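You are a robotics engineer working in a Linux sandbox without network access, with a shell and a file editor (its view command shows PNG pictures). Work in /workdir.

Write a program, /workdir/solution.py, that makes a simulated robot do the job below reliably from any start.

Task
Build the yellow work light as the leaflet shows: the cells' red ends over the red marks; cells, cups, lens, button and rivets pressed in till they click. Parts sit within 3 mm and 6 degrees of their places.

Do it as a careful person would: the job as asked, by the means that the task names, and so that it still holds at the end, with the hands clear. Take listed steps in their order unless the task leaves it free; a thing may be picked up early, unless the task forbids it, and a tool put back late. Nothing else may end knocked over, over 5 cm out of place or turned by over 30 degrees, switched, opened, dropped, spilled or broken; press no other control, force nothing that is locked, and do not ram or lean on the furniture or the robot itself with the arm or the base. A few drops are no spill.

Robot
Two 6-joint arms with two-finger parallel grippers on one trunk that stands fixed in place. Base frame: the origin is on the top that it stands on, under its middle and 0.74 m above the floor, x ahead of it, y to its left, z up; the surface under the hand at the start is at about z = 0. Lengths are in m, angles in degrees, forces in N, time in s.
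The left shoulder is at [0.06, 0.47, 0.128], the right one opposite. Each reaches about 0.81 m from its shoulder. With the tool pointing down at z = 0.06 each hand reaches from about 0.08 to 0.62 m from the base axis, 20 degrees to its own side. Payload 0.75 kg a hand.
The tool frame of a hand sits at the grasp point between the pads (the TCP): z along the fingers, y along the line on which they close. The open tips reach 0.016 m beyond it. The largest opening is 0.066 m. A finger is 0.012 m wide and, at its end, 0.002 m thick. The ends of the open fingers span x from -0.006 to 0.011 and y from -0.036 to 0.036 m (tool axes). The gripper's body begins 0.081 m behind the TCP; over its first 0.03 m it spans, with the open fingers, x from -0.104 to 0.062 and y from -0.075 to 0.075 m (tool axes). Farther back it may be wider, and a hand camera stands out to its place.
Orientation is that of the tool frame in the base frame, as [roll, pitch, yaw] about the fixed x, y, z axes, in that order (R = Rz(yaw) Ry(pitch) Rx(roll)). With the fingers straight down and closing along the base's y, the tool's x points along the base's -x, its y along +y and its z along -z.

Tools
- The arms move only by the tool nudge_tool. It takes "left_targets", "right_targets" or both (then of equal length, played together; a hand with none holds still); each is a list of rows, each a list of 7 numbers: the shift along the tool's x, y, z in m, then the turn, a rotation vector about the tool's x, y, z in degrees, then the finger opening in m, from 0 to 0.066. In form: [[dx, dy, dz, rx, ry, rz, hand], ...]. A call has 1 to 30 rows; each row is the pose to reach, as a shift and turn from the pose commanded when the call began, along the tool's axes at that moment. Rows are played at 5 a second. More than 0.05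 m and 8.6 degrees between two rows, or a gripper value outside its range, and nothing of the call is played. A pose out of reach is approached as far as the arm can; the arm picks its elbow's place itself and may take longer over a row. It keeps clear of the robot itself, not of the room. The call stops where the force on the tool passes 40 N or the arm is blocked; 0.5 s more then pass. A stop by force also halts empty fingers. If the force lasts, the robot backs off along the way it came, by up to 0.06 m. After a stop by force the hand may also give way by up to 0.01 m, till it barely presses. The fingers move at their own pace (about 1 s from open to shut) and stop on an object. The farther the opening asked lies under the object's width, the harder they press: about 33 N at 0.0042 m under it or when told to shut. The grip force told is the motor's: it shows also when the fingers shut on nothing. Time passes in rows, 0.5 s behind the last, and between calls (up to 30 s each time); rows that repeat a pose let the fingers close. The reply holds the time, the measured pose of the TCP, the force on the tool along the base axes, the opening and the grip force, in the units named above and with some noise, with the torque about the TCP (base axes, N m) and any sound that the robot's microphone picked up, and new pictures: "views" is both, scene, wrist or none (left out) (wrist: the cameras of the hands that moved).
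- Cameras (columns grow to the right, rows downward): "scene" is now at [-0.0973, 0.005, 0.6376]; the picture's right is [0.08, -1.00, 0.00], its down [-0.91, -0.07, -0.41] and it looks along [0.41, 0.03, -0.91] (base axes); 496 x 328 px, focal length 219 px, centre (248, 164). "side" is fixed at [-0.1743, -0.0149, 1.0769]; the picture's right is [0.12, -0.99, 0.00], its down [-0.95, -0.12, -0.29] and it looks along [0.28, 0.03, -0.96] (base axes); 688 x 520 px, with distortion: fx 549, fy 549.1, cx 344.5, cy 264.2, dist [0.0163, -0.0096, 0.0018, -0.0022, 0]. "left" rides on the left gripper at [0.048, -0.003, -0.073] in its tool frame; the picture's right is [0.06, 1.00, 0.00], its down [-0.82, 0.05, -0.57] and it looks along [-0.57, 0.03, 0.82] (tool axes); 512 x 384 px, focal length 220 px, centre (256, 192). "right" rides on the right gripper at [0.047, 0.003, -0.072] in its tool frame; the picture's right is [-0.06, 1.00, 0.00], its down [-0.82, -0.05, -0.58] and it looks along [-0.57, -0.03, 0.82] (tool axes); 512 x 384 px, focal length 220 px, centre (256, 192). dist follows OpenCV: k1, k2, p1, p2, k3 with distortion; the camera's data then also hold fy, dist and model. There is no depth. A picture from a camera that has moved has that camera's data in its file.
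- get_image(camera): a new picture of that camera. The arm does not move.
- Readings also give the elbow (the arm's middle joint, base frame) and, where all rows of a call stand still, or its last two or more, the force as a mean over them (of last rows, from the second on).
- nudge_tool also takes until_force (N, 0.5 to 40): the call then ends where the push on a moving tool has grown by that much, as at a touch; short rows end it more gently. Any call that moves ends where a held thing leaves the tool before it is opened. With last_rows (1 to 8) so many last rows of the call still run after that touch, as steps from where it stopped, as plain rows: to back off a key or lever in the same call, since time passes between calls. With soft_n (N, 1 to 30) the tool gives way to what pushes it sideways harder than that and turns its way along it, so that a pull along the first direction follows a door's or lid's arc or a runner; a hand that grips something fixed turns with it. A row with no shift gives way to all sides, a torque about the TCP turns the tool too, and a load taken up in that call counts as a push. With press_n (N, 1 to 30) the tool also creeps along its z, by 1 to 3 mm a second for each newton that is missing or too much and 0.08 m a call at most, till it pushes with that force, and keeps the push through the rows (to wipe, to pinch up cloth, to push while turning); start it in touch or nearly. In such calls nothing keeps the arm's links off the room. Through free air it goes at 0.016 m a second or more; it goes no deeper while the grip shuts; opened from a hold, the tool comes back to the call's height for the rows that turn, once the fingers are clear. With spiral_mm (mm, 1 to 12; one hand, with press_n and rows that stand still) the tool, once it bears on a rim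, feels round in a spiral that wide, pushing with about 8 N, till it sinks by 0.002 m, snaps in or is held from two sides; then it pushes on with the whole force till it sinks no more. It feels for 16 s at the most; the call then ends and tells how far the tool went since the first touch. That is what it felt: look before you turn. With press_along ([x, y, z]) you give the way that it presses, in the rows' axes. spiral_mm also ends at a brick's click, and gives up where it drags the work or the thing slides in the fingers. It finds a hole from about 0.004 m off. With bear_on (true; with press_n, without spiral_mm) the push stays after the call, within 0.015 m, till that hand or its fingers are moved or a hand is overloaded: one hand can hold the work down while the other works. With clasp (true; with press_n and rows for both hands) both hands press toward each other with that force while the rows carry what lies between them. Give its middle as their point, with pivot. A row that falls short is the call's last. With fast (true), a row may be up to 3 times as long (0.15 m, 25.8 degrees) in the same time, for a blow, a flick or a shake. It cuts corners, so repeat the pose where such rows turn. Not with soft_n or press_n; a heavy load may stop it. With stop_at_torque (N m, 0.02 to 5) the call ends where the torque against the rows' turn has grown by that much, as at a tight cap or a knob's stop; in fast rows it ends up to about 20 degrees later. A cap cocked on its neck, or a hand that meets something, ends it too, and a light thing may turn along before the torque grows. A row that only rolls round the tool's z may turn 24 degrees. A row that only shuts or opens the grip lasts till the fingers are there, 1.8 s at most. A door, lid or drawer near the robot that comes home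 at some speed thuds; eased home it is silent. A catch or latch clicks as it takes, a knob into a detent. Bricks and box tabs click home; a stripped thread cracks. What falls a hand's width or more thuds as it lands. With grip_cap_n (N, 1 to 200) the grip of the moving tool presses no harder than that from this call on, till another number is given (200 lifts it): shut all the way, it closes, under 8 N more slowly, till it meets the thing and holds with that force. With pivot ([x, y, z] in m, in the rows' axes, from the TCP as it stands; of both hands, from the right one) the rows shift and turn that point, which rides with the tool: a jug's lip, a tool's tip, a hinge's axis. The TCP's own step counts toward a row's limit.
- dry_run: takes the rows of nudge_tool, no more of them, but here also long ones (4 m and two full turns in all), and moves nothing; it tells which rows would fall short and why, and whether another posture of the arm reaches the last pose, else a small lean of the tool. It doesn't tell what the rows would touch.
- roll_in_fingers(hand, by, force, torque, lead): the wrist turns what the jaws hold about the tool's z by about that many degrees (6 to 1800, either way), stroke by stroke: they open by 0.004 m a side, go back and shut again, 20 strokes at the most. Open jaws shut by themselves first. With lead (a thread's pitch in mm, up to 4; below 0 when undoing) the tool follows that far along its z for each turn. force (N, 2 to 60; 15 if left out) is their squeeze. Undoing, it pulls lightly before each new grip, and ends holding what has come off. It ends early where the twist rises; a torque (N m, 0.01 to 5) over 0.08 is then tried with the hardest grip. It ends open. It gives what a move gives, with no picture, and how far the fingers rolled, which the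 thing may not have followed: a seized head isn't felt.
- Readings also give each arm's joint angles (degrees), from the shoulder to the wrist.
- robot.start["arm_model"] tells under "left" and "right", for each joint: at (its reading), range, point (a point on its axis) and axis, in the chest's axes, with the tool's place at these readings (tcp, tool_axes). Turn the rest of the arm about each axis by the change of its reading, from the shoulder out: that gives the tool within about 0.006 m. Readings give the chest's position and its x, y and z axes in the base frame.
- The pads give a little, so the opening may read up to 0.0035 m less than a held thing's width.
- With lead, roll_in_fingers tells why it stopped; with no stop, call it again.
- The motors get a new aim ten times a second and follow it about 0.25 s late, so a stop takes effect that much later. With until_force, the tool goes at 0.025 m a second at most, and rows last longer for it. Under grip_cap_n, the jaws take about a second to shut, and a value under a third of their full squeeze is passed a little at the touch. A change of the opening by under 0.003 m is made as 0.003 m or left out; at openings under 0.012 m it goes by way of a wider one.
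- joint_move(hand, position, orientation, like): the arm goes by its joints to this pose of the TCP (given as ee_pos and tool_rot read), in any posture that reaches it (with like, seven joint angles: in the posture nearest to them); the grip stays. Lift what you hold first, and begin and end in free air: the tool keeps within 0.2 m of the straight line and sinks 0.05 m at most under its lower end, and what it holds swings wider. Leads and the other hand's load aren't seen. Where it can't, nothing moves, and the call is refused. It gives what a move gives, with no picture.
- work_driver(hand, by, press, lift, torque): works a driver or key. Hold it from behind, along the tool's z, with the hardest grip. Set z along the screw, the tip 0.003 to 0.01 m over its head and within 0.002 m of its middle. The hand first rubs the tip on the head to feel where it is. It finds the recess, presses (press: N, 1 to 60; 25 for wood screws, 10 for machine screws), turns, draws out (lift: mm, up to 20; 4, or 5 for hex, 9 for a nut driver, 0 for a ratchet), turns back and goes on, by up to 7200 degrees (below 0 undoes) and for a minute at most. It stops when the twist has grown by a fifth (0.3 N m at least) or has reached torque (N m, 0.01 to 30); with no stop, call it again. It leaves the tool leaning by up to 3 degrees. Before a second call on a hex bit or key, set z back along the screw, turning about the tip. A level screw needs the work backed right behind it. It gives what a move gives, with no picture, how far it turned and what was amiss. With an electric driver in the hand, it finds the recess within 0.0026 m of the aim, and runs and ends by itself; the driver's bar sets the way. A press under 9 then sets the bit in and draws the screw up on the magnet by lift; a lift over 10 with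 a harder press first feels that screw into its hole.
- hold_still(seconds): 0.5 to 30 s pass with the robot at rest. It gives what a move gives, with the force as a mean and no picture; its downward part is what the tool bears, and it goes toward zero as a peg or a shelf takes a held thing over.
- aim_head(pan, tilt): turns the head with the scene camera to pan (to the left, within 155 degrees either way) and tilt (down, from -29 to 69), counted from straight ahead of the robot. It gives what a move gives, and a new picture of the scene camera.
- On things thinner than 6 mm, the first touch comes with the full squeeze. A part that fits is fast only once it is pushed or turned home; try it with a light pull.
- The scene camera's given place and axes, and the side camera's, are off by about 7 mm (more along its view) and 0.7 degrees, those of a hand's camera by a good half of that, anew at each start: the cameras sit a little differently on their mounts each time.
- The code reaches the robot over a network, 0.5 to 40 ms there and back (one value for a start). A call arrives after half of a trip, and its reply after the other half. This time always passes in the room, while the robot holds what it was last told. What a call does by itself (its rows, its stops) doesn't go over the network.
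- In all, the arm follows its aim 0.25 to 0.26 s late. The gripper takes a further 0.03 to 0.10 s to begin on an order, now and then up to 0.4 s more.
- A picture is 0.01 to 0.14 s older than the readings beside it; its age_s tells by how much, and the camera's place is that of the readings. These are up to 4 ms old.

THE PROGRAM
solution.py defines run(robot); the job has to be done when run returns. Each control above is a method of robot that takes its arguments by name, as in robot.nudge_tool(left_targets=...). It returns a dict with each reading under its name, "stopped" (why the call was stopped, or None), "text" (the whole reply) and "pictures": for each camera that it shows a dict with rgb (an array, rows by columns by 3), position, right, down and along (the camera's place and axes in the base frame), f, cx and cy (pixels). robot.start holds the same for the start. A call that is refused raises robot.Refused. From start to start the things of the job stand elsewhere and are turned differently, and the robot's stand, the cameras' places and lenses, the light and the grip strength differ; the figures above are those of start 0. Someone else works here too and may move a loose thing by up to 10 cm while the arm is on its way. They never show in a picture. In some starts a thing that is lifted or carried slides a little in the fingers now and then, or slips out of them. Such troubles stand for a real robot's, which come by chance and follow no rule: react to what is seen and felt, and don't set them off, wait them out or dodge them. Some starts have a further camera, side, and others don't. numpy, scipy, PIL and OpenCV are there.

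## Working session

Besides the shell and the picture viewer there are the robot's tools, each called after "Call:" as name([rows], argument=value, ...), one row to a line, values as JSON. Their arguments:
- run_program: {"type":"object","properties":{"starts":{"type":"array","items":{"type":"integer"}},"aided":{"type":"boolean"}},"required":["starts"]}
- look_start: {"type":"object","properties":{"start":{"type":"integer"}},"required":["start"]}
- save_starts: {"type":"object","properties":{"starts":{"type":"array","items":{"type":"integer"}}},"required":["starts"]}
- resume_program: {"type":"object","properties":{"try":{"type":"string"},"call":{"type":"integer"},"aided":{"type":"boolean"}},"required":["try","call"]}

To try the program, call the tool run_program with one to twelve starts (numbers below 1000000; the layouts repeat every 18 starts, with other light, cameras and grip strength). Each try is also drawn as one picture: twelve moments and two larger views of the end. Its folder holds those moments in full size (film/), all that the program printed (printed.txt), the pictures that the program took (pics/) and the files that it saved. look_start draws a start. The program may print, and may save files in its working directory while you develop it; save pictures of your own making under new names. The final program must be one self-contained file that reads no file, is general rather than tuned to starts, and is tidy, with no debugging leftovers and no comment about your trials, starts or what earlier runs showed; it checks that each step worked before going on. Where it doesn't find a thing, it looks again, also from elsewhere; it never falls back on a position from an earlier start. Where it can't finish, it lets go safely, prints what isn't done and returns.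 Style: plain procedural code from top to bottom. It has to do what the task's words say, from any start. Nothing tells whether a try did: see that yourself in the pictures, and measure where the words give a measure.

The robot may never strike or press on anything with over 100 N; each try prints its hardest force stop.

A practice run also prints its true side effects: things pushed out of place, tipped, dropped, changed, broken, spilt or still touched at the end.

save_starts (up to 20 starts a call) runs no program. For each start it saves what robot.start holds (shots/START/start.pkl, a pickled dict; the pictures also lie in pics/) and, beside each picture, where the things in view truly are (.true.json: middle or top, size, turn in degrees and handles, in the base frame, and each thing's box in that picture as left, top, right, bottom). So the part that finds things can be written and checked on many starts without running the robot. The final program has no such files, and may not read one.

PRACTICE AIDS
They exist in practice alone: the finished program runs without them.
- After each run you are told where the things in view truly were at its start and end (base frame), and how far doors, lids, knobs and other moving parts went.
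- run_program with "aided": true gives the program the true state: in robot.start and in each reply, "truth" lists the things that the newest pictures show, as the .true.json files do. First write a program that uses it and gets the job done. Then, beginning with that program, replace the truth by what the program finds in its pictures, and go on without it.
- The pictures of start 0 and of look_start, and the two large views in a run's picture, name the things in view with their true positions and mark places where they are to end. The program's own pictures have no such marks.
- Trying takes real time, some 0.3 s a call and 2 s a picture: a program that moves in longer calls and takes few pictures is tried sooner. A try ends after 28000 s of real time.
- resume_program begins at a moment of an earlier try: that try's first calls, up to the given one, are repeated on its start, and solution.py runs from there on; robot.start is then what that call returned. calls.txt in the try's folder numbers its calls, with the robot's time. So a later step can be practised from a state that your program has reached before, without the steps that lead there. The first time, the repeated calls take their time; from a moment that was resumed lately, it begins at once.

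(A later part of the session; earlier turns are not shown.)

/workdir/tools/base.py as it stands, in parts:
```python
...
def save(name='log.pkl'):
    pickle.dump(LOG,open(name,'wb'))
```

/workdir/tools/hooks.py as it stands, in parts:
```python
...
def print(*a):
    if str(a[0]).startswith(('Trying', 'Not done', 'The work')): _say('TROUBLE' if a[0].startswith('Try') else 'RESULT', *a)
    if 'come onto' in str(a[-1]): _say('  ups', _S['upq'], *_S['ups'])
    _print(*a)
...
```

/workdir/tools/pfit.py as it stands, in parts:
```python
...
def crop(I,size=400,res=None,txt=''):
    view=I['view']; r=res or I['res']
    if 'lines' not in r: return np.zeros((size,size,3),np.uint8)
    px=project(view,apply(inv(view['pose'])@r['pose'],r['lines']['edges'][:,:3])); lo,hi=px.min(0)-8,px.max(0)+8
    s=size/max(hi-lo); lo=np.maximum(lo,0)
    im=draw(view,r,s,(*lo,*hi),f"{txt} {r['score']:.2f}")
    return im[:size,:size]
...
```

Call:
run_program(starts=[9389,9390,9391,9392,9393,9394,9395,9396,9397,9398,9399,9400])

```text
start 9389: the program ran to its end; ended at 1199 s after 717 calls; force stops 0; side effects: none; picture: runs/051_start9389/film.png
truly, at the start (base frame, m): work light back middle [0.338, -0.051, 0.022], turned -85.0 degrees; switch board middle [0.461, 0.311, 0.012], turned 123.0 degrees; lamp strip middle [0.186, -0.275, 0.006], turned 172.0 degrees; work light front middle [0.289, -0.452, 0.017], turned -143.0 degrees; lithium cell middle [0.401, 0.082, 0.009], turned 92.0 degrees; lithium cell middle [0.094, 0.266, 0.009], turned 34.0 degrees; beam cup middle [0.232, -0.004, 0.008], turned 4.0 degrees; beam cup middle [0.177, -0.031, 0.008], turned -150.0 degrees; beam cup middle [0.53, -0.405, 0.008], turned 71.0 degrees; beam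 cup middle [0.248, -0.151, 0.008], turned -26.0 degrees; bar lens middle [0.472, 0.067, 0.006], turned -87.0 degrees; rubber button middle [0.272, -0.036, 0.009], turned -96.0 degrees; push rivet middle [0.467, -0.093, 0.006], turned 72.0 degrees; push rivet middle [0.126, 0.033, 0.006], turned -105.0 degrees; push rivet middle [0.21, 0.102, 0.006], turned 142.0 degrees; push rivet middle [0.477, 0.2, 0.006], turned 55.0 degrees
truly, at the end (base frame, m): work light back middle [0.231, 0.037, 0.022], turned -14.0 degrees; switch board middle [0.303, 0.019, 0.034], turned 165.0 degrees; lamp strip middle [0.214, 0.042, 0.025], turned -14.0 degrees; work light front middle [0.231, 0.037, 0.031], turned -15.0 degrees; lithium cell middle [0.245, 0.034, 0.014], turned -15.0 degrees; lithium cell middle [0.174, 0.052, 0.013], turned -15.0 degrees; beam cup middle [0.165, 0.054, 0.036], turned 94.0 degrees; beam cup middle [0.231, 0.037, 0.036], turned -118.0 degrees; beam cup middle [0.264, 0.029, 0.036], turned 73.0 degrees; beam cup middle [0.198, 0.046, 0.036], turned 64.0 degrees; bar lens middle [0.214, 0.042, 0.051], turned 165.0 degrees; rubber button middle [0.303, 0.019, 0.049], turned -36.0 degrees; push rivet middle [0.329, 0.032, 0.046], turned -46.0 degrees; push rivet middle [0.133, 0.043, 0.046], turned 119.0 degrees; push rivet middle [0.143, 0.08, 0.046], turned 127.0 degrees; push rivet middle [0.319, -0.005, 0.046], turned 44.0 degrees
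The work light is built.

start 9390: the program ran to its end; ended at 1253 s after 733 calls; force stops 0; side effects: none; picture: runs/051_start9390/film.png
truly, at the start (base frame, m): work light back middle [0.353, 0.195, 0.022], turned -97.0 degrees; switch board middle [0.423, 0.002, 0.012], turned -27.0 degrees; lamp strip middle [0.335, -0.019, 0.006], turned 86.0 degrees; work light front middle [0.43, -0.2, 0.017], turned -171.0 degrees; lithium cell middle [0.229, 0.545, 0.009], turned 158.0 degrees; lithium cell middle [0.474, 0.285, 0.009], turned 57.0 degrees; beam cup middle [0.176, 0.039, 0.008], turned -48.0 degrees; beam cup middle [0.449, 0.198, 0.008], turned 109.0 degrees; beam cup middle [0.485, -0.035, 0.008], turned 90.0 degrees; beam cup middle [0.257, -0.26, 0.008], turned -178.0 degrees; bar lens middle [0.272, 0.21, 0.006], turned 95.0 degrees; rubber button middle [0.368, 0.496, 0.009], turned 47.0 degrees; push rivet middle [0.424, 0.36, 0.006], turned -151.0 degrees; push rivet middle [0.504, 0.162, 0.006], turned 66.0 degrees; push rivet middle [0.24, 0.064, 0.006], turned 141.0 degrees; push rivet middle [0.465, 0.069, 0.006], turned 106.0 degrees
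truly, at the end (base frame, m): work light back middle [0.245, -0.034, 0.022], turned 15.0 degrees; switch board middle [0.317, -0.015, 0.034], turned 15.0 degrees; lamp strip middle [0.229, -0.038, 0.025], turned 15.0 degrees; work light front middle [0.245, -0.034, 0.031], turned 15.0 degrees; lithium cell middle [0.188, -0.049, 0.013], turned 15.0 degrees; lithium cell middle [0.259, -0.03, 0.013], turned 15.0 degrees; beam cup middle [0.213, -0.043, 0.036], turned -122.0 degrees; beam cup middle [0.245, -0.034, 0.036], turned 126.0 degrees; beam cup middle [0.278, -0.025, 0.036], turned 76.0 degrees; beam cup middle [0.18, -0.051, 0.036], turned -27.0 degrees; bar lens middle [0.228, -0.038, 0.051], turned 15.0 degrees; rubber button middle [0.317, -0.015, 0.049], turned 62.0 degrees; push rivet middle [0.157, -0.077, 0.046], turned -166.0 degrees; push rivet middle [0.147, -0.04, 0.046], turned -120.0 degrees; push rivet middle [0.333, 0.009, 0.046], turned 46.0 degrees; key torch middle [0.285, -0.59, 0.011], turned 71.0 degrees
The work light is built.

start 9391: the program ran to its end; ended at 1233 s after 856 calls; force stops 0; side effects: none; picture: runs/051_start9391/film.png
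truly, at the start (base frame, m): work light back middle [0.142, 0.129, 0.022], turned -106.0 degrees; switch board middle [-0.018, 0.191, 0.012], turned 32.0 degrees; lamp strip middle [0.186, -0.163, 0.006], turned -61.0 degrees; work light front middle [0.391, -0.254, 0.017], turned 40.0 degrees; lithium cell middle [0.36, 0.271, 0.009], turned 28.0 degrees; lithium cell middle [0.242, 0.332, 0.014], turned 149.0 degrees; beam cup middle [0.21, -0.393, 0.008], turned 160.0 degrees; beam cup middle [0.252, 0.166, 0.008], turned -151.0 degrees; beam cup middle [0.356, -0.072, 0.008], turned -80.0 degrees; beam cup middle [0.014, -0.088, 0.008], turned 72.0 degrees; bar lens middle [0.335, 0.037, 0.006], turned -155.0 degrees; rubber button middle [-0.018, 0.282, 0.009], turned 97.0 degrees; push rivet middle [0.47, 0.395, 0.006], turned -113.0 degrees; push rivet middle [0.421, 0.229, 0.006], turned 23.0 degrees; push rivet middle [0.345, 0.113, 0.006], turned -61.0 degrees; push rivet middle [0.33, 0.201, 0.006], turned 93.0 degrees
truly, at the end (base frame, m): work light back middle [0.241, 0.034, 0.022], turned -14.0 degrees; switch board middle [0.313, 0.015, 0.034], turned 165.0 degrees; lamp strip middle [0.224, 0.038, 0.025], turned -14.0 degrees; work light front middle [0.241, 0.033, 0.031], turned -14.0 degrees; lithium cell middle [0.255, 0.03, 0.013], turned -14.0 degrees; lithium cell middle [0.184, 0.048, 0.013], turned -14.0 degrees; beam cup middle [0.175, 0.051, 0.036], turned -65.0 degrees; beam cup middle [0.208, 0.042, 0.036], turned 89.0 degrees; beam cup middle [0.274, 0.026, 0.036], turned -141.0 degrees; beam cup middle [0.241, 0.034, 0.036], turned -76.0 degrees; bar lens middle [0.225, 0.038, 0.051], turned -14.0 degrees; rubber button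 middle [0.313, 0.015, 0.049], turned -174.0 degrees; push rivet middle [0.329, -0.009, 0.046], turned -178.0 degrees; push rivet middle [0.153, 0.076, 0.046], turned 119.0 degrees; push rivet middle [0.339, 0.028, 0.046], turned 93.0 degrees; push rivet middle [0.143, 0.039, 0.046], turned 152.0 degrees
Trying again: the cell has moved
The work light is built.

start 9392: the program ran to its end; ended at 1126 s after 673 calls; force stops 0; side effects: none; picture: runs/051_start9392/film.png
truly, at the start (base frame, m): work light back middle [0.18, 0.036, 0.022], turned 156.0 degrees; switch board middle [0.434, -0.072, 0.012], turned -84.0 degrees; lamp strip middle [0.067, -0.089, 0.006], turned -175.0 degrees; work light front middle [0.434, -0.365, 0.017], turned -1.0 degrees; lithium cell middle [0.218, 0.43, 0.009], turned -155.0 degrees; lithium cell middle [0.059, 0.191, 0.009], turned -63.0 degrees; beam cup middle [0.269, -0.31, 0.008], turned 106.0 degrees; beam cup middle [0.188, -0.111, 0.008], turned -28.0 degrees; beam cup middle [0.267, -0.228, 0.008], turned 152.0 degrees; beam cup middle [0.214, -0.351, 0.008], turned 17.0 degrees; bar lens middle [0.329, -0.146, 0.006], turned 179.0 degrees; rubber button middle [0.276, 0.157, 0.009], turned -123.0 degrees; push rivet middle [0.323, 0.136, 0.006], turned 13.0 degrees; push rivet middle [0.191, 0.224, 0.012], turned -94.0 degrees; push rivet middle [0.417, 0.05, 0.006], turned 28.0 degrees; push rivet middle [0.396, 0.265, 0.006], turned 124.0 degrees
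truly, at the end (base frame, m): work light back middle [0.239, 0.032, 0.022], turned -15.0 degrees; switch board middle [0.31, 0.012, 0.034], turned 165.0 degrees; lamp strip middle [0.222, 0.037, 0.025], turned -15.0 degrees; work light front middle [0.239, 0.032, 0.031], turned -15.0 degrees; lithium cell middle [0.252, 0.029, 0.013], turned -15.0 degrees; beam cup middle [0.206, 0.041, 0.036], turned -149.0 degrees; beam cup middle [0.272, 0.023, 0.036], turned -105.0 degrees; beam cup middle [0.239, 0.032, 0.036], turned 106.0 degrees; beam cup middle [0.173, 0.05, 0.036], turned 135.0 degrees; bar lens middle [0.223, 0.036, 0.051], turned -15.0 degrees; rubber button middle [0.31, 0.012, 0.049], turned -80.0 degrees; push rivet middle [0.326, -0.011, 0.046], turned 62.0 degrees; push rivet middle [0.141, 0.039, 0.046], turned 135.0 degrees; push rivet middle [0.336, 0.025, 0.046], turned 75.0 degrees; push rivet middle [0.151, 0.076, 0.046], turned 121.0 degrees; parts stand middle [0.23, 0.283, 0.011], turned -96.0 degrees
Trying again: the back has moved
The work light is built.

start 9393: the program ran to its end; ended at 1286 s after 792 calls; force stops 0; side effects: none; picture: runs/051_start9393/film.png
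truly, at the start (base frame, m): work light back middle [0.272, 0.02, 0.022], turned 82.0 degrees; switch board middle [0.081, 0.051, 0.012], turned -157.0 degrees; lamp strip middle [0.111, -0.244, 0.006], turned 138.0 degrees; work light front middle [0.362, -0.214, 0.017], turned -77.0 degrees; lithium cell middle [0.32, 0.201, 0.009], turned -19.0 degrees; lithium cell middle [-0.034, 0.164, 0.009], turned 52.0 degrees; beam cup middle [0.15, -0.077, 0.008], turned 159.0 degrees; beam cup middle [0.275, -0.136, 0.008], turned -131.0 degrees; beam cup middle [0.146, -0.367, 0.008], turned 102.0 degrees; beam cup middle [0.408, -0.38, 0.008], turned 102.0 degrees; bar lens middle [0.372, -0.006, 0.006], turned -88.0 degrees; rubber button middle [0.329, 0.327, 0.009], turned -36.0 degrees; push rivet middle [0.38, 0.2, 0.006], turned 120.0 degrees; push rivet middle [0.175, 0.36, 0.006], turned -81.0 degrees; push rivet middle [0.189, 0.42, 0.006], turned 29.0 degrees; push rivet middle [0.161, 0.044, 0.006], turned 69.0 degrees
truly, at the end (base frame, m): work light back middle [0.237, 0.029, 0.022], turned -30.0 degrees; switch board middle [0.301, -0.007, 0.034], turned 150.0 degrees; lamp strip middle [0.222, 0.038, 0.025], turned -30.0 degrees; work light front middle [0.238, 0.029, 0.031], turned -30.0 degrees; lithium cell middle [0.249, 0.022, 0.013], turned -30.0 degrees; lithium cell middle [0.186, 0.059, 0.013], turned -29.0 degrees; beam cup middle [0.267, 0.013, 0.036], turned 175.0 degrees; beam cup middle [0.237, 0.03, 0.036], turned -42.0 degrees; beam cup middle [0.178, 0.063, 0.036], turned -152.0 degrees; beam cup middle [0.208, 0.047, 0.036], turned -137.0 degrees; bar lens middle [0.223, 0.038, 0.051], turned -30.0 degrees; rubber button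 middle [0.301, -0.007, 0.049], turned -39.0 degrees; push rivet middle [0.33, -0.002, 0.046], turned 104.0 degrees; push rivet middle [0.311, -0.035, 0.046], turned -30.0 degrees; push rivet middle [0.163, 0.094, 0.046], turned 150.0 degrees; push rivet middle [0.145, 0.061, 0.046], turned 149.0 degrees
Trying again: the cup has moved
The work light is built.

start 9394: the program ran to its end; ended at 1271 s after 743 calls; force stops 1, the hardest at 41 N; side effects: none; picture: runs/051_start9394/film.png
truly, at the start (base frame, m): work light back middle [0.286, 0.068, 0.022], turned 158.0 degrees; switch board middle [0.407, 0.203, 0.012], turned 20.0 degrees; lamp strip middle [0.132, -0.101, 0.006], turned 92.0 degrees; work light front middle [0.404, -0.327, 0.017], turned 76.0 degrees; lithium cell middle [0.228, 0.215, 0.015], turned 78.0 degrees; lithium cell middle [0.36, 0.424, 0.009], turned 177.0 degrees; beam cup middle [0.212, -0.035, 0.008], turned 56.0 degrees; beam cup middle [0.355, -0.477, 0.008], turned -22.0 degrees; beam cup middle [0.311, -0.119, 0.008], turned -45.0 degrees; beam cup middle [0.228, -0.249, 0.008], turned -176.0 degrees; bar lens middle [0.447, 0.001, 0.006], turned 78.0 degrees; rubber button middle [0.087, 0.235, 0.009], turned 151.0 degrees; push rivet middle [0.317, 0.258, 0.006], turned 37.0 degrees; push rivet middle [0.396, 0.316, 0.006], turned -19.0 degrees; push rivet middle [0.311, -0.037, 0.006], turned -123.0 degrees; push rivet middle [0.282, 0.375, 0.006], turned 71.0 degrees
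truly, at the end (base frame, m): work light back middle [0.238, 0.034, 0.022], turned -15.0 degrees; switch board middle [0.31, 0.014, 0.034], turned 165.0 degrees; lamp strip middle [0.222, 0.038, 0.025], turned -15.0 degrees; work light front middle [0.239, 0.033, 0.031], turned -15.0 degrees; lithium cell middle [0.181, 0.049, 0.013], turned -15.0 degrees; lithium cell middle [0.252, 0.03, 0.013], turned -15.0 degrees; beam cup middle [0.271, 0.025, 0.036], turned 116.0 degrees; beam cup middle [0.206, 0.043, 0.036], turned 128.0 degrees; beam cup middle [0.238, 0.034, 0.036], turned -92.0 degrees; beam cup middle [0.173, 0.052, 0.036], turned -71.0 degrees; bar lens middle [0.222, 0.038, 0.051], turned -15.0 degrees; rubber button middle [0.31, 0.014, 0.049], turned -135.0 degrees; push rivet middle [0.326, -0.01, 0.046], turned 32.0 degrees; push rivet middle [0.336, 0.027, 0.046], turned 74.0 degrees; push rivet middle [0.141, 0.04, 0.046], turned 153.0 degrees; push rivet middle [0.151, 0.077, 0.046], turned 132.0 degrees
The work light is built.

start 9395: the program ran to its end; ended at 1404 s after 1030 calls; force stops 1, the hardest at 45 N; side effects: none; picture: runs/051_start9395/film.png
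truly, at the start (base frame, m): work light back middle [0.279, -0.048, 0.022], turned 85.0 degrees; switch board middle [0.361, 0.227, 0.012], turned 62.0 degrees; lamp strip middle [0.114, -0.25, 0.006], turned 2.0 degrees; work light front middle [0.421, -0.332, 0.017], turned 3.0 degrees; lithium cell middle [0.071, 0.325, 0.009], turned 39.0 degrees; lithium cell middle [0.491, 0.301, 0.009], turned -162.0 degrees; beam cup middle [0.366, -0.23, 0.008], turned -142.0 degrees; beam cup middle [0.253, 0.111, 0.008], turned 29.0 degrees; beam cup middle [0.365, -0.019, 0.008], turned -176.0 degrees; beam cup middle [0.298, -0.204, 0.008], turned 1.0 degrees; bar lens middle [0.423, 0.105, 0.006], turned -68.0 degrees; rubber button middle [0.494, 0.252, 0.009], turned -136.0 degrees; push rivet middle [0.346, 0.101, 0.006], turned 20.0 degrees; push rivet middle [0.334, 0.324, 0.006], turned 91.0 degrees; push rivet middle [0.144, 0.077, 0.006], turned 43.0 degrees; push rivet middle [0.129, 0.178, 0.006], turned 125.0 degrees
truly, at the end (base frame, m): work light back middle [0.218, -0.023, 0.022], turned -149.0 degrees; switch board middle [0.155, -0.061, 0.034], turned 32.0 degrees; lamp strip middle [0.232, -0.014, 0.025], turned -149.0 degrees; work light front middle [0.218, -0.023, 0.031], turned -149.0 degrees; lithium cell middle [0.206, -0.03, 0.013], turned -149.0 degrees; lithium cell middle [0.268, 0.008, 0.014], turned -149.0 degrees; beam cup middle [0.247, -0.005, 0.036], turned -140.0 degrees; beam cup middle [0.218, -0.023, 0.036], turned -29.0 degrees; beam cup middle [0.189, -0.04, 0.036], turned -25.0 degrees; beam cup middle [0.276, 0.012, 0.036], turned -13.0 degrees; bar lens middle [0.232, -0.014, 0.051], turned 31.0 degrees; rubber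 button middle [0.155, -0.061, 0.049], turned 133.0 degrees; push rivet middle [0.145, -0.089, 0.046], turned -134.0 degrees; push rivet middle [0.31, 0.011, 0.046], turned 18.0 degrees; push rivet middle [0.126, -0.056, 0.046], turned 60.0 degrees; push rivet middle [0.29, 0.043, 0.046], turned 18.0 degrees
Trying again: the cell has moved
Trying again: the button does not go in
The work light is built.

start 9396: the program ran to its end; ended at 1113 s after 707 calls; force stops 0; side effects: none; picture: runs/051_start9396/film.png
truly, at the start (base frame, m): work light back middle [0.325, -0.036, 0.022], turned -90.0 degrees; switch board middle [0.17, 0.152, 0.012], turned -168.0 degrees; lamp strip middle [0.297, -0.383, 0.006], turned 84.0 degrees; work light front middle [0.378, -0.296, 0.017], turned -93.0 degrees; lithium cell middle [0.161, 0.041, 0.009], turned -40.0 degrees; lithium cell middle [0.086, 0.139, 0.009], turned 151.0 degrees; beam cup middle [0.428, -0.112, 0.008], turned -114.0 degrees; beam cup middle [0.475, -0.359, 0.008], turned -175.0 degrees; beam cup middle [0.193, -0.353, 0.008], turned 179.0 degrees; beam cup middle [0.051, -0.259, 0.008], turned -10.0 degrees; bar lens middle [0.432, 0.115, 0.006], turned 61.0 degrees; rubber button middle [0.384, 0.225, 0.009], turned 130.0 degrees; push rivet middle [0.086, 0.344, 0.006], turned 54.0 degrees; push rivet middle [0.336, 0.332, 0.006], turned -4.0 degrees; push rivet middle [0.316, 0.141, 0.006], turned -116.0 degrees; push rivet middle [0.329, 0.151, 0.006], turned 24.0 degrees
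truly, at the end (base frame, m): work light back middle [0.247, -0.039, 0.022], turned -165.0 degrees; switch board middle [0.176, -0.058, 0.034], turned -165.0 degrees; lamp strip middle [0.264, -0.035, 0.025], turned -165.0 degrees; work light front middle [0.248, -0.039, 0.031], turned -165.0 degrees; lithium cell middle [0.234, -0.043, 0.013], turned -165.0 degrees; lithium cell middle [0.304, -0.024, 0.013], turned -165.0 degrees; beam cup middle [0.215, -0.048, 0.036], turned 6.0 degrees; beam cup middle [0.247, -0.039, 0.036], turned -159.0 degrees; beam cup middle [0.313, -0.022, 0.036], turned 149.0 degrees; beam cup middle [0.28, -0.03, 0.036], turned -84.0 degrees; bar lens middle [0.264, -0.034, 0.051], turned 15.0 degrees; rubber button middle [0.176, -0.058, 0.049], turned 4.0 degrees; push rivet middle [0.335, 0.004, 0.046], turned 45.0 degrees; push rivet middle [0.345, -0.032, 0.046], turned 28.0 degrees; push rivet middle [0.15, -0.046, 0.046], turned -37.0 degrees; push rivet middle [0.16, -0.082, 0.046], turned 77.0 degrees
Trying again: the back has moved
The work light is built.

start 9397: the program ran to its end; ended at 1225 s after 702 calls; force stops 0; side effects: none; picture: runs/051_start9397/film.png
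truly, at the start (base frame, m): work light back middle [0.362, -0.215, 0.022], turned -103.0 degrees; switch board middle [0.493, -0.003, 0.012], turned -18.0 degrees; lamp strip middle [0.363, -0.432, 0.006], turned 1.0 degrees; work light front middle [0.48, -0.214, 0.017], turned -91.0 degrees; lithium cell middle [0.312, 0.254, 0.009], turned 157.0 degrees; lithium cell middle [0.551, 0.255, 0.009], turned 30.0 degrees; beam cup middle [0.187, -0.103, 0.008], turned -22.0 degrees; beam cup middle [0.384, -0.052, 0.008], turned -5.0 degrees; beam cup middle [0.22, -0.388, 0.008], turned 120.0 degrees; beam cup middle [0.118, -0.204, 0.008], turned -44.0 degrees; bar lens middle [0.493, 0.144, 0.006], turned -94.0 degrees; rubber button middle [0.468, -0.062, 0.009], turned 13.0 degrees; push rivet middle [0.246, 0.22, 0.006], turned -169.0 degrees; push rivet middle [0.257, 0.149, 0.012], turned 16.0 degrees; push rivet middle [0.368, 0.059, 0.006], turned -150.0 degrees; push rivet middle [0.423, 0.247, 0.006], turned -113.0 degrees
truly, at the end (base frame, m): work light back middle [0.172, 0.061, 0.022], turned 90.0 degrees; switch board middle [0.173, 0.134, 0.034], turned 90.0 degrees; lamp strip middle [0.172, 0.043, 0.025], turned 90.0 degrees; work light front middle [0.172, 0.06, 0.031], turned 90.0 degrees; lithium cell middle [0.172, 0.002, 0.013], turned 90.0 degrees; lithium cell middle [0.172, 0.075, 0.013], turned 90.0 degrees; beam cup middle [0.172, 0.06, 0.036], turned -23.0 degrees; beam cup middle [0.173, 0.094, 0.036], turned 39.0 degrees; beam cup middle [0.172, -0.008, 0.036], turned -2.0 degrees; beam cup middle [0.172, 0.026, 0.036], turned 165.0 degrees; bar lens middle [0.172, 0.043, 0.051], turned -90.0 degrees; rubber button middle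 [0.173, 0.134, 0.049], turned 56.0 degrees; push rivet middle [0.191, -0.036, 0.046], turned -90.0 degrees; push rivet middle [0.153, -0.035, 0.046], turned -60.0 degrees; push rivet middle [0.154, 0.157, 0.046], turned 105.0 degrees; push rivet middle [0.192, 0.156, 0.046], turned 105.0 degrees
Trying again: the back has moved
The work light is built.

start 9398: the program ran to its end; ended at 1110 s after 672 calls; force stops 0; side effects: none; picture: runs/051_start9398/film.png
truly, at the start (base frame, m): work light back middle [0.316, 0.074, 0.022], turned 87.0 degrees; switch board middle [0.394, 0.318, 0.012], turned -108.0 degrees; lamp strip middle [0.189, -0.087, 0.006], turned -92.0 degrees; work light front middle [0.507, -0.198, 0.017], turned 32.0 degrees; lithium cell middle [0.176, 0.31, 0.009], turned -67.0 degrees; lithium cell middle [0.327, 0.242, 0.009], turned -50.0 degrees; beam cup middle [0.166, 0.043, 0.008], turned -5.0 degrees; beam cup middle [0.243, 0.16, 0.008], turned 149.0 degrees; beam cup middle [0.409, -0.005, 0.008], turned 141.0 degrees; beam cup middle [0.304, -0.132, 0.008], turned 138.0 degrees; bar lens middle [0.472, 0.166, 0.006], turned -82.0 degrees; rubber button middle [0.383, 0.151, 0.009], turned 132.0 degrees; push rivet middle [0.482, 0.426, 0.006], turned 137.0 degrees; push rivet middle [0.456, 0.31, 0.006], turned 67.0 degrees; push rivet middle [0.387, 0.429, 0.006], turned 43.0 degrees; push rivet middle [0.398, 0.372, 0.006], turned 24.0 degrees
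truly, at the end (base frame, m): work light back middle [0.248, 0.039, 0.022], turned -14.0 degrees; switch board middle [0.32, 0.02, 0.034], turned -14.0 degrees; lamp strip middle [0.232, 0.043, 0.025], turned -14.0 degrees; work light front middle [0.248, 0.039, 0.031], turned -14.0 degrees; lithium cell middle [0.191, 0.053, 0.013], turned -14.0 degrees; lithium cell middle [0.262, 0.035, 0.013], turned -14.0 degrees; beam cup middle [0.182, 0.056, 0.036], turned -124.0 degrees; beam cup middle [0.215, 0.048, 0.036], turned 31.0 degrees; beam cup middle [0.281, 0.031, 0.036], turned -172.0 degrees; beam cup middle [0.248, 0.039, 0.036], turned 90.0 degrees; bar lens middle [0.232, 0.043, 0.051], turned 166.0 degrees; rubber button middle [0.32, 0.02, 0.049], turned 163.0 degrees; push rivet middle [0.337, -0.003, 0.046], turned 53.0 degrees; push rivet middle [0.346, 0.034, 0.046], turned 42.0 degrees; push rivet middle [0.15, 0.044, 0.046], turned 120.0 degrees; push rivet middle [0.16, 0.081, 0.046], turned 151.0 degrees
Trying again: the rivet has moved
The work light is built.

start 9399: the program ran to its end; ended at 1175 s after 651 calls; force stops 0; side effects: none; picture: runs/051_start9399/film.png
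truly, at the start (base frame, m): work light back middle [0.244, 0.138, 0.022], turned 4.0 degrees; switch board middle [0.471, 0.184, 0.012], turned 139.0 degrees; lamp strip middle [0.132, -0.164, 0.006], turned 141.0 degrees; work light front middle [0.372, -0.311, 0.017], turned -95.0 degrees; lithium cell middle [0.36, 0.509, 0.009], turned 9.0 degrees; lithium cell middle [0.292, 0.389, 0.012], turned 163.0 degrees; beam cup middle [0.394, 0.007, 0.008], turned 61.0 degrees; beam cup middle [0.398, 0.099, 0.008], turned 42.0 degrees; beam cup middle [0.282, -0.092, 0.008], turned -140.0 degrees; beam cup middle [0.317, -0.018, 0.008], turned -71.0 degrees; bar lens middle [0.472, -0.084, 0.006], turned -104.0 degrees; rubber button middle [0.255, 0.023, 0.009], turned 75.0 degrees; push rivet middle [0.295, 0.046, 0.006], turned -160.0 degrees; push rivet middle [0.476, 0.233, 0.006], turned 58.0 degrees; push rivet middle [0.486, 0.092, 0.006], turned -10.0 degrees; push rivet middle [0.336, 0.231, 0.006], turned 41.0 degrees
truly, at the end (base frame, m): work light back middle [0.247, 0.136, 0.022], turned 4.0 degrees; switch board middle [0.321, 0.142, 0.034], turned -176.0 degrees; lamp strip middle [0.23, 0.136, 0.025], turned 4.0 degrees; work light front middle [0.247, 0.136, 0.031], turned 4.0 degrees; lithium cell middle [0.261, 0.137, 0.013], turned 4.0 degrees; lithium cell middle [0.188, 0.132, 0.013], turned 4.0 degrees; beam cup middle [0.281, 0.139, 0.036], turned 21.0 degrees; beam cup middle [0.213, 0.135, 0.036], turned -74.0 degrees; beam cup middle [0.179, 0.132, 0.036], turned 119.0 degrees; beam cup middle [0.247, 0.137, 0.036], turned -36.0 degrees; bar lens middle [0.23, 0.135, 0.051], turned 4.0 degrees; rubber button middle [0.321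, 0.142, 0.049], turned 139.0 degrees; push rivet middle [0.344, 0.124, 0.046], turned -118.0 degrees; push rivet middle [0.15, 0.149, 0.046], turned -170.0 degrees; push rivet middle [0.341, 0.162, 0.046], turned -94.0 degrees; push rivet middle [0.152, 0.111, 0.046], turned 173.0 degrees
The work light is built.

start 9400: the program ran to its end; ended at 1183 s after 820 calls; force stops 0; side effects: none; picture: runs/051_start9400/film.png
truly, at the start (base frame, m): work light back middle [0.272, 0.086, 0.022], turned -89.0 degrees; switch board middle [0.201, 0.191, 0.012], turned 70.0 degrees; lamp strip middle [0.154, -0.246, 0.006], turned -163.0 degrees; work light front middle [0.39, -0.155, 0.017], turned 104.0 degrees; lithium cell middle [0.403, 0.228, 0.009], turned -175.0 degrees; lithium cell middle [0.396, 0.48, 0.009], turned -28.0 degrees; beam cup middle [0.355, 0.146, 0.008], turned -16.0 degrees; beam cup middle [0.301, -0.098, 0.008], turned -68.0 degrees; beam cup middle [0.116, 0.076, 0.008], turned 122.0 degrees; beam cup middle [0.305, -0.348, 0.008], turned -168.0 degrees; bar lens middle [0.409, 0.075, 0.006], turned -89.0 degrees; rubber button middle [0.217, 0.434, 0.009], turned -98.0 degrees; push rivet middle [0.198, 0.237, 0.006], turned 60.0 degrees; push rivet middle [0.428, 0.429, 0.006], turned -29.0 degrees; push rivet middle [0.2, 0.077, 0.006], turned -121.0 degrees; push rivet middle [0.102, 0.274, 0.006], turned -154.0 degrees
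truly, at the end (base frame, m): work light back middle [0.249, -0.029, 0.022], turned 14.0 degrees; switch board middle [0.321, -0.012, 0.034], turned -166.0 degrees; lamp strip middle [0.232, -0.033, 0.025], turned 14.0 degrees; work light front middle [0.248, -0.029, 0.031], turned 14.0 degrees; lithium cell middle [0.262, -0.026, 0.013], turned 14.0 degrees; lithium cell middle [0.191, -0.043, 0.013], turned 14.0 degrees; beam cup middle [0.248, -0.029, 0.036], turned 13.0 degrees; beam cup middle [0.281, -0.021, 0.036], turned -99.0 degrees; beam cup middle [0.215, -0.037, 0.036], turned 46.0 degrees; beam cup middle [0.182, -0.045, 0.036], turned -4.0 degrees; bar lens middle [0.232, -0.033, 0.051], turned -166.0 degrees; rubber button middle [0.321, -0.012, 0.049], turned -69.0 degrees; push rivet middle [0.16, -0.07, 0.046], turned -136.0 degrees; push rivet middle [0.151, -0.034, 0.046], turned 123.0 degrees; push rivet middle [0.346, -0.024, 0.046], turned 87.0 degrees; push rivet middle [0.337, 0.013, 0.046], turned 134.0 degrees
Trying again: stopped in row 5 (left hand): the held thing left the tool; the commanded pose is now the measured one
Trying again: the rivet has moved
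The work light is built.
```

View /workdir/runs/051_start9390/film.png

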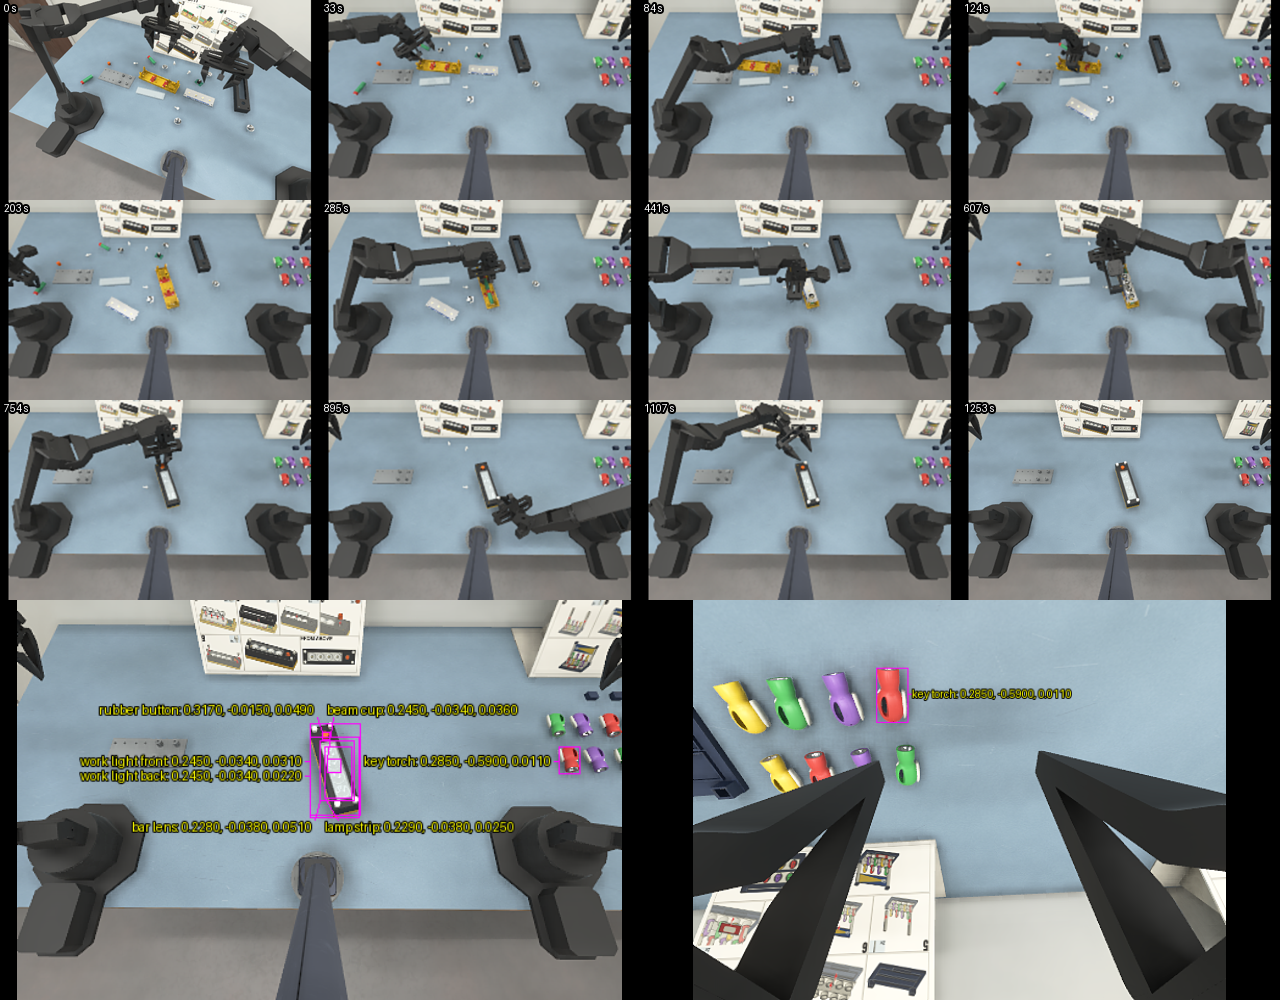

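View /workdir/runs/051_start9392/film.png

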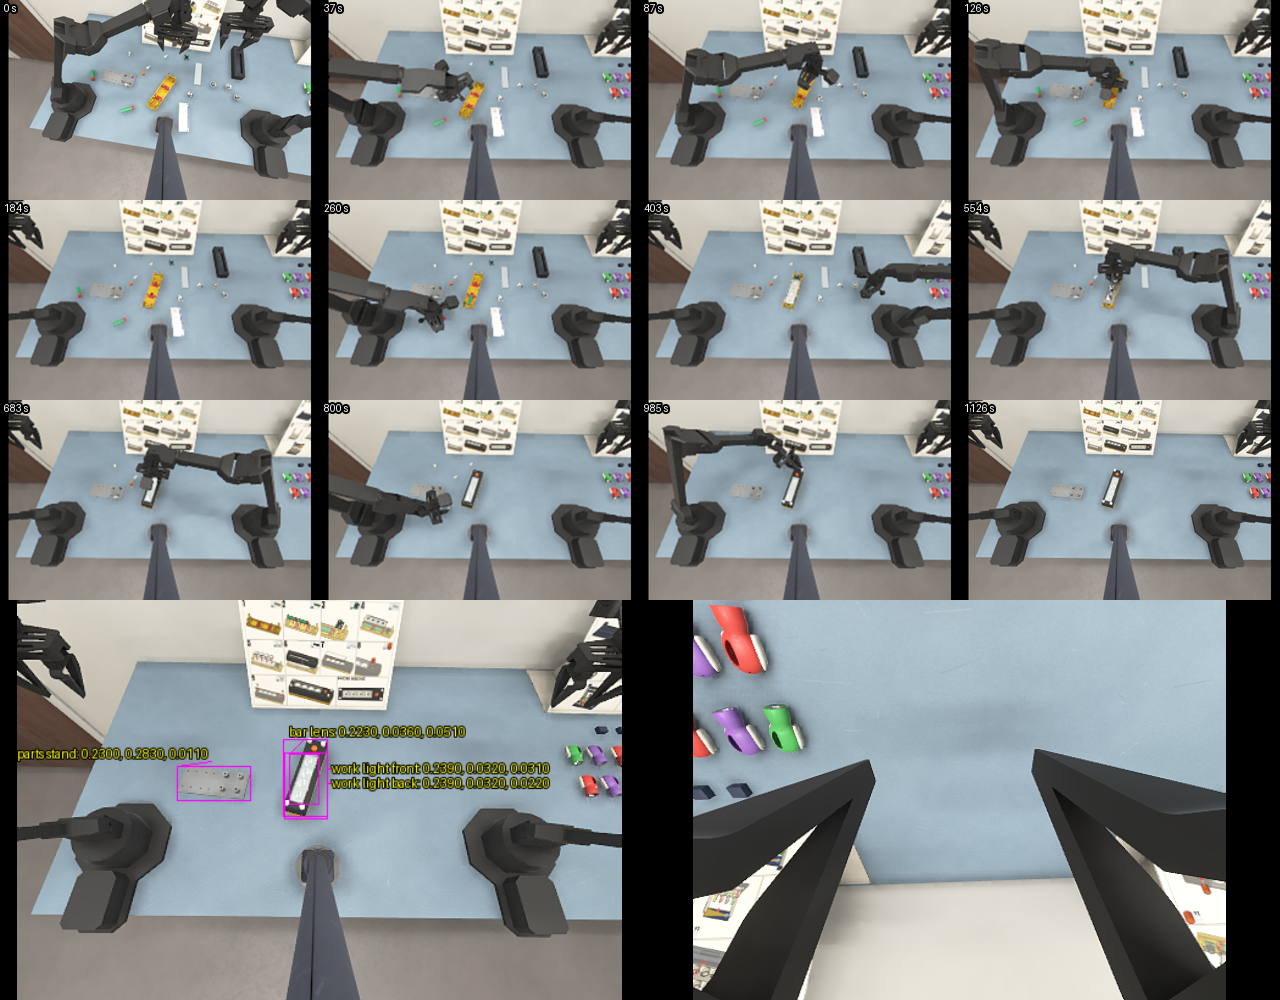

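```bash
cd /workdir; ls runs/051_start9390 runs/051_start9390/film; ls runs/051_start9390/pics | tail -8; head -c 1500 runs/051_start9390/calls.txt; echo; for d in runs/051_*; do echo $d $(grep -ci click $d/calls.txt) $(grep -ci thud $d/calls.txt); done
```

```text
runs/051_start9390:
calls.txt
film
film.png
pics
printed.txt
solution.py

runs/051_start9390/film:
00_0s.png
01_33s.png
02_84s.png
03_124s.png
04_203s.png
05_285s.png
06_441s.png
07_607s.png
08_754s.png
09_895s.png
10_1107s.png
11_1253s.png
762_left.json
762_left.png
765_left.json
765_left.png
773_left.json
773_left.png
776_left.json
776_left.png
1 0.9 s nudge_tool
2 1.7 s joint_move
3 4.6 s nudge_tool
4 5.5 s nudge_tool
5 6.2 s joint_move
6 10.1 s nudge_tool
7 11.4 s aim_head
8 12.8 s aim_head
9 20.3 s nudge_tool
10 21.0 s nudge_tool
11 22.0 s nudge_tool
12 27.8 s nudge_tool
13 28.5 s nudge_tool
14 33.1 s nudge_tool
15 33.8 s nudge_tool
16 37.5 s nudge_tool
17 38.2 s nudge_tool
18 41.9 s nudge_tool
19 42.6 s nudge_tool
20 47.0 s nudge_tool
21 47.8 s nudge_tool
22 51.6 s nudge_tool
23 52.3 s nudge_tool
24 56.5 s nudge_tool
25 60.2 s nudge_tool
26 61.2 s aim_head
27 66.0 s nudge_tool
28 69.5 s nudge_tool
29 70.2 s nudge_tool
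30 72.7 s nudge_tool
31 73.4 s nudge_tool
32 78.8 s nudge_tool
33 81.1 s nudge_tool
34 81.8 s nudge_tool
35 83.2 s nudge_tool
36 84.5 s nudge_tool
37 85.8 s nudge_tool
38 87.4 s nudge_tool
39 88.5 s nudge_tool
40 89.2 s nudge_tool
41 93.7 s nudge_tool
42 94.4 s nudge_tool
43 96.8 s nudge_tool
44 98.1 s nudge_tool
45 99.4 s nudge_tool
46 100.7 s nudge_tool
47 101.6 s nudge_tool
48 102.7 s nudge_tool
49 103.8 s nudge_tool
50 104.9 s nudge_tool
51 105.6 s nudge_tool
52 109.5 s nudge_tool
53 111.8 s nudge_tool
54 112.5 s nudge_tool
55 113.9 s nudge_tool
56 115.2 s nudge_tool
57 116.5 s nudge_tool
58 117.8 s nudge_tool
59 119.1 s nudge_tool
60 120.4 s nudge_tool
61 121.7 s nudge_tool
62 123.0 s nudge_tool
63 124.3 s nudge_tool
64 125.9 s nudge_tool
65 127.1 s nudge_tool
66 127.8 s nudge_tool
67 131.4 s nudge_tool
68 134.7 s nudge_tool
69 135.5 s nudge_tool
70 137.9 s nudge_tool
71 139.2 s nudge_tool
72 
runs/051_start9389 0 0
runs/051_start9390 0 0
runs/051_start9391 0 0
runs/051_start9392 0 0
runs/051_start9393 0 0
runs/051_start9394 0 0
runs/051_start9395 0 0
runs/051_start9396 0 0
runs/051_start9397 0 0
runs/051_start9398 0 0
runs/051_start9399 0 0
runs/051_start9400 0 0
```

```bash
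cd /workdir; cat tools/sheet.py; python3 - <<'E'
import glob,os
from PIL import Image
def pics(d): return sorted(glob.glob(d+'/pics/*.png'), key=lambda p:int(os.path.basename(p).split('_')[0]))
print([os.path.basename(p) for p in pics('runs/051_start9392')][20:80])
print([os.path.basename(p) for p in pics('runs/051_start9390')][-8:])
a=pics('runs/051_start9390')[-2:]
ims=[Image.open(p).convert('RGB') for p in a]
f=Image.open('runs/051_start9390/film/11_1253s.png').convert('RGB'); print(f.size)
w,h=f.size
c=f.crop((int(w*.42),int(h*.26),int(w*.62),int(h*.58))); c=c.resize((int(c.width*384/c.height),384),Image.LANCZOS)
o=Image.new('RGB',(1024+c.width,384))
o.paste(ims[0],(0,0));o.paste(ims[1],(512,0));o.paste(c,(1024,0));o.save('v/r9390.png')
E
awk '$2>255 && $2<330' runs/051_start9392/calls.txt | sed -n '1p;$p'
```

```text
"""sheet.py RUNDIR FROM TO [per] [width] [max]: the hand pictures of a run."""
import cv2, glob, sys, numpy as np
run, a, b = sys.argv[1], int(sys.argv[2]), int(sys.argv[3]); per, w, most = (list(map(int, sys.argv[4:])) + [6, 256, 42][len(sys.argv) - 4:])
num = lambda f: int(f.split('/')[-1].split('_')[0])
fs = [f for f in sorted(glob.glob('/workdir/runs/%s/pics/*_[lr]*.png' % run), key=num) if a <= num(f) <= b]
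print(len(fs), 'pictures', num(fs[0]), num(fs[-1]))
ims = []
for f in fs[:most]:
    im = cv2.resize(cv2.imread(f), (w, w * 3 // 4), interpolation=cv2.INTER_AREA); cv2.putText(im, f.split('/')[-1][:-4], (3, 14), 0, 0.5, (0, 0, 255), 1); ims.append(im)
while len(ims) % per: ims.append(0 * ims[0])
cv2.imwrite('/workdir/v/a.png', np.vstack([np.hstack(ims[i:i + per]) for i in range(0, len(ims), per)]))
['066_left.png', '070_left.png', '079_left.png', '085_right.png', '086_right.png', '090_right.png', '093_right.png', '096_right.png', '098_right.png', '100_right.png', '104_right.png', '108_left.png', '124_left.png', '132_left.png', '136_left.png', '140_left.png', '145_left.png', '153_left.png', '155_left.png', '159_left.png', '167_left.png', '170_left.png', '173_left.png', '178_left.png', '186_left.png', '190_right.png', '193_right.png', '200_right.png', '203_right.png', '206_right.png', '217_right.png', '219_right.png', '223_right.png', '230_right.png', '234_right.png', '237_right.png', '249_right.png', '251_right.png', '269_right.png', '277_right.png', '279_right.png', '282_right.png', '297_right.png', '299_right.png', '302_right.png', '309_right.png', '311_right.png', '314_right.png', '330_right.png', '332_right.png', '335_right.png', '342_right.png', '344_right.png', '347_right.png', '360_right.png', '362_right.png', '365_right.png', '371_right.png', '373_right.png', '377_right.png']
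['747_left.png', '749_left.png', '752_left.png', '759_left.png', '762_left.png', '765_left.png', '773_left.png', '776_left.png']
(640, 400)
135 255.7 s nudge_tool
179 329.8 s nudge_tool
```

View /workdir/v/r9390.png

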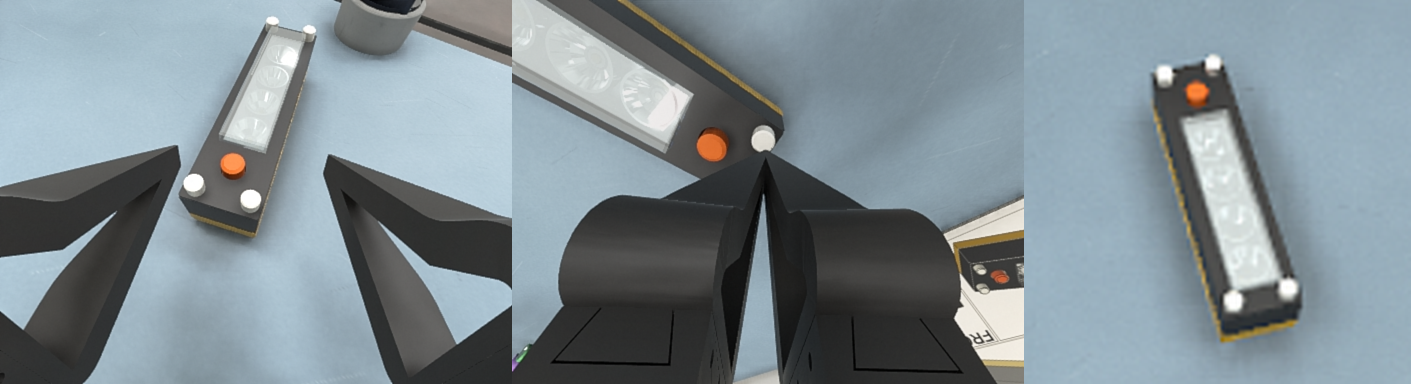

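```bash
cd /workdir; python3 tools/sheet.py 051_start9392 186 223 4 384 8
```

```text
9 pictures 186 223
```

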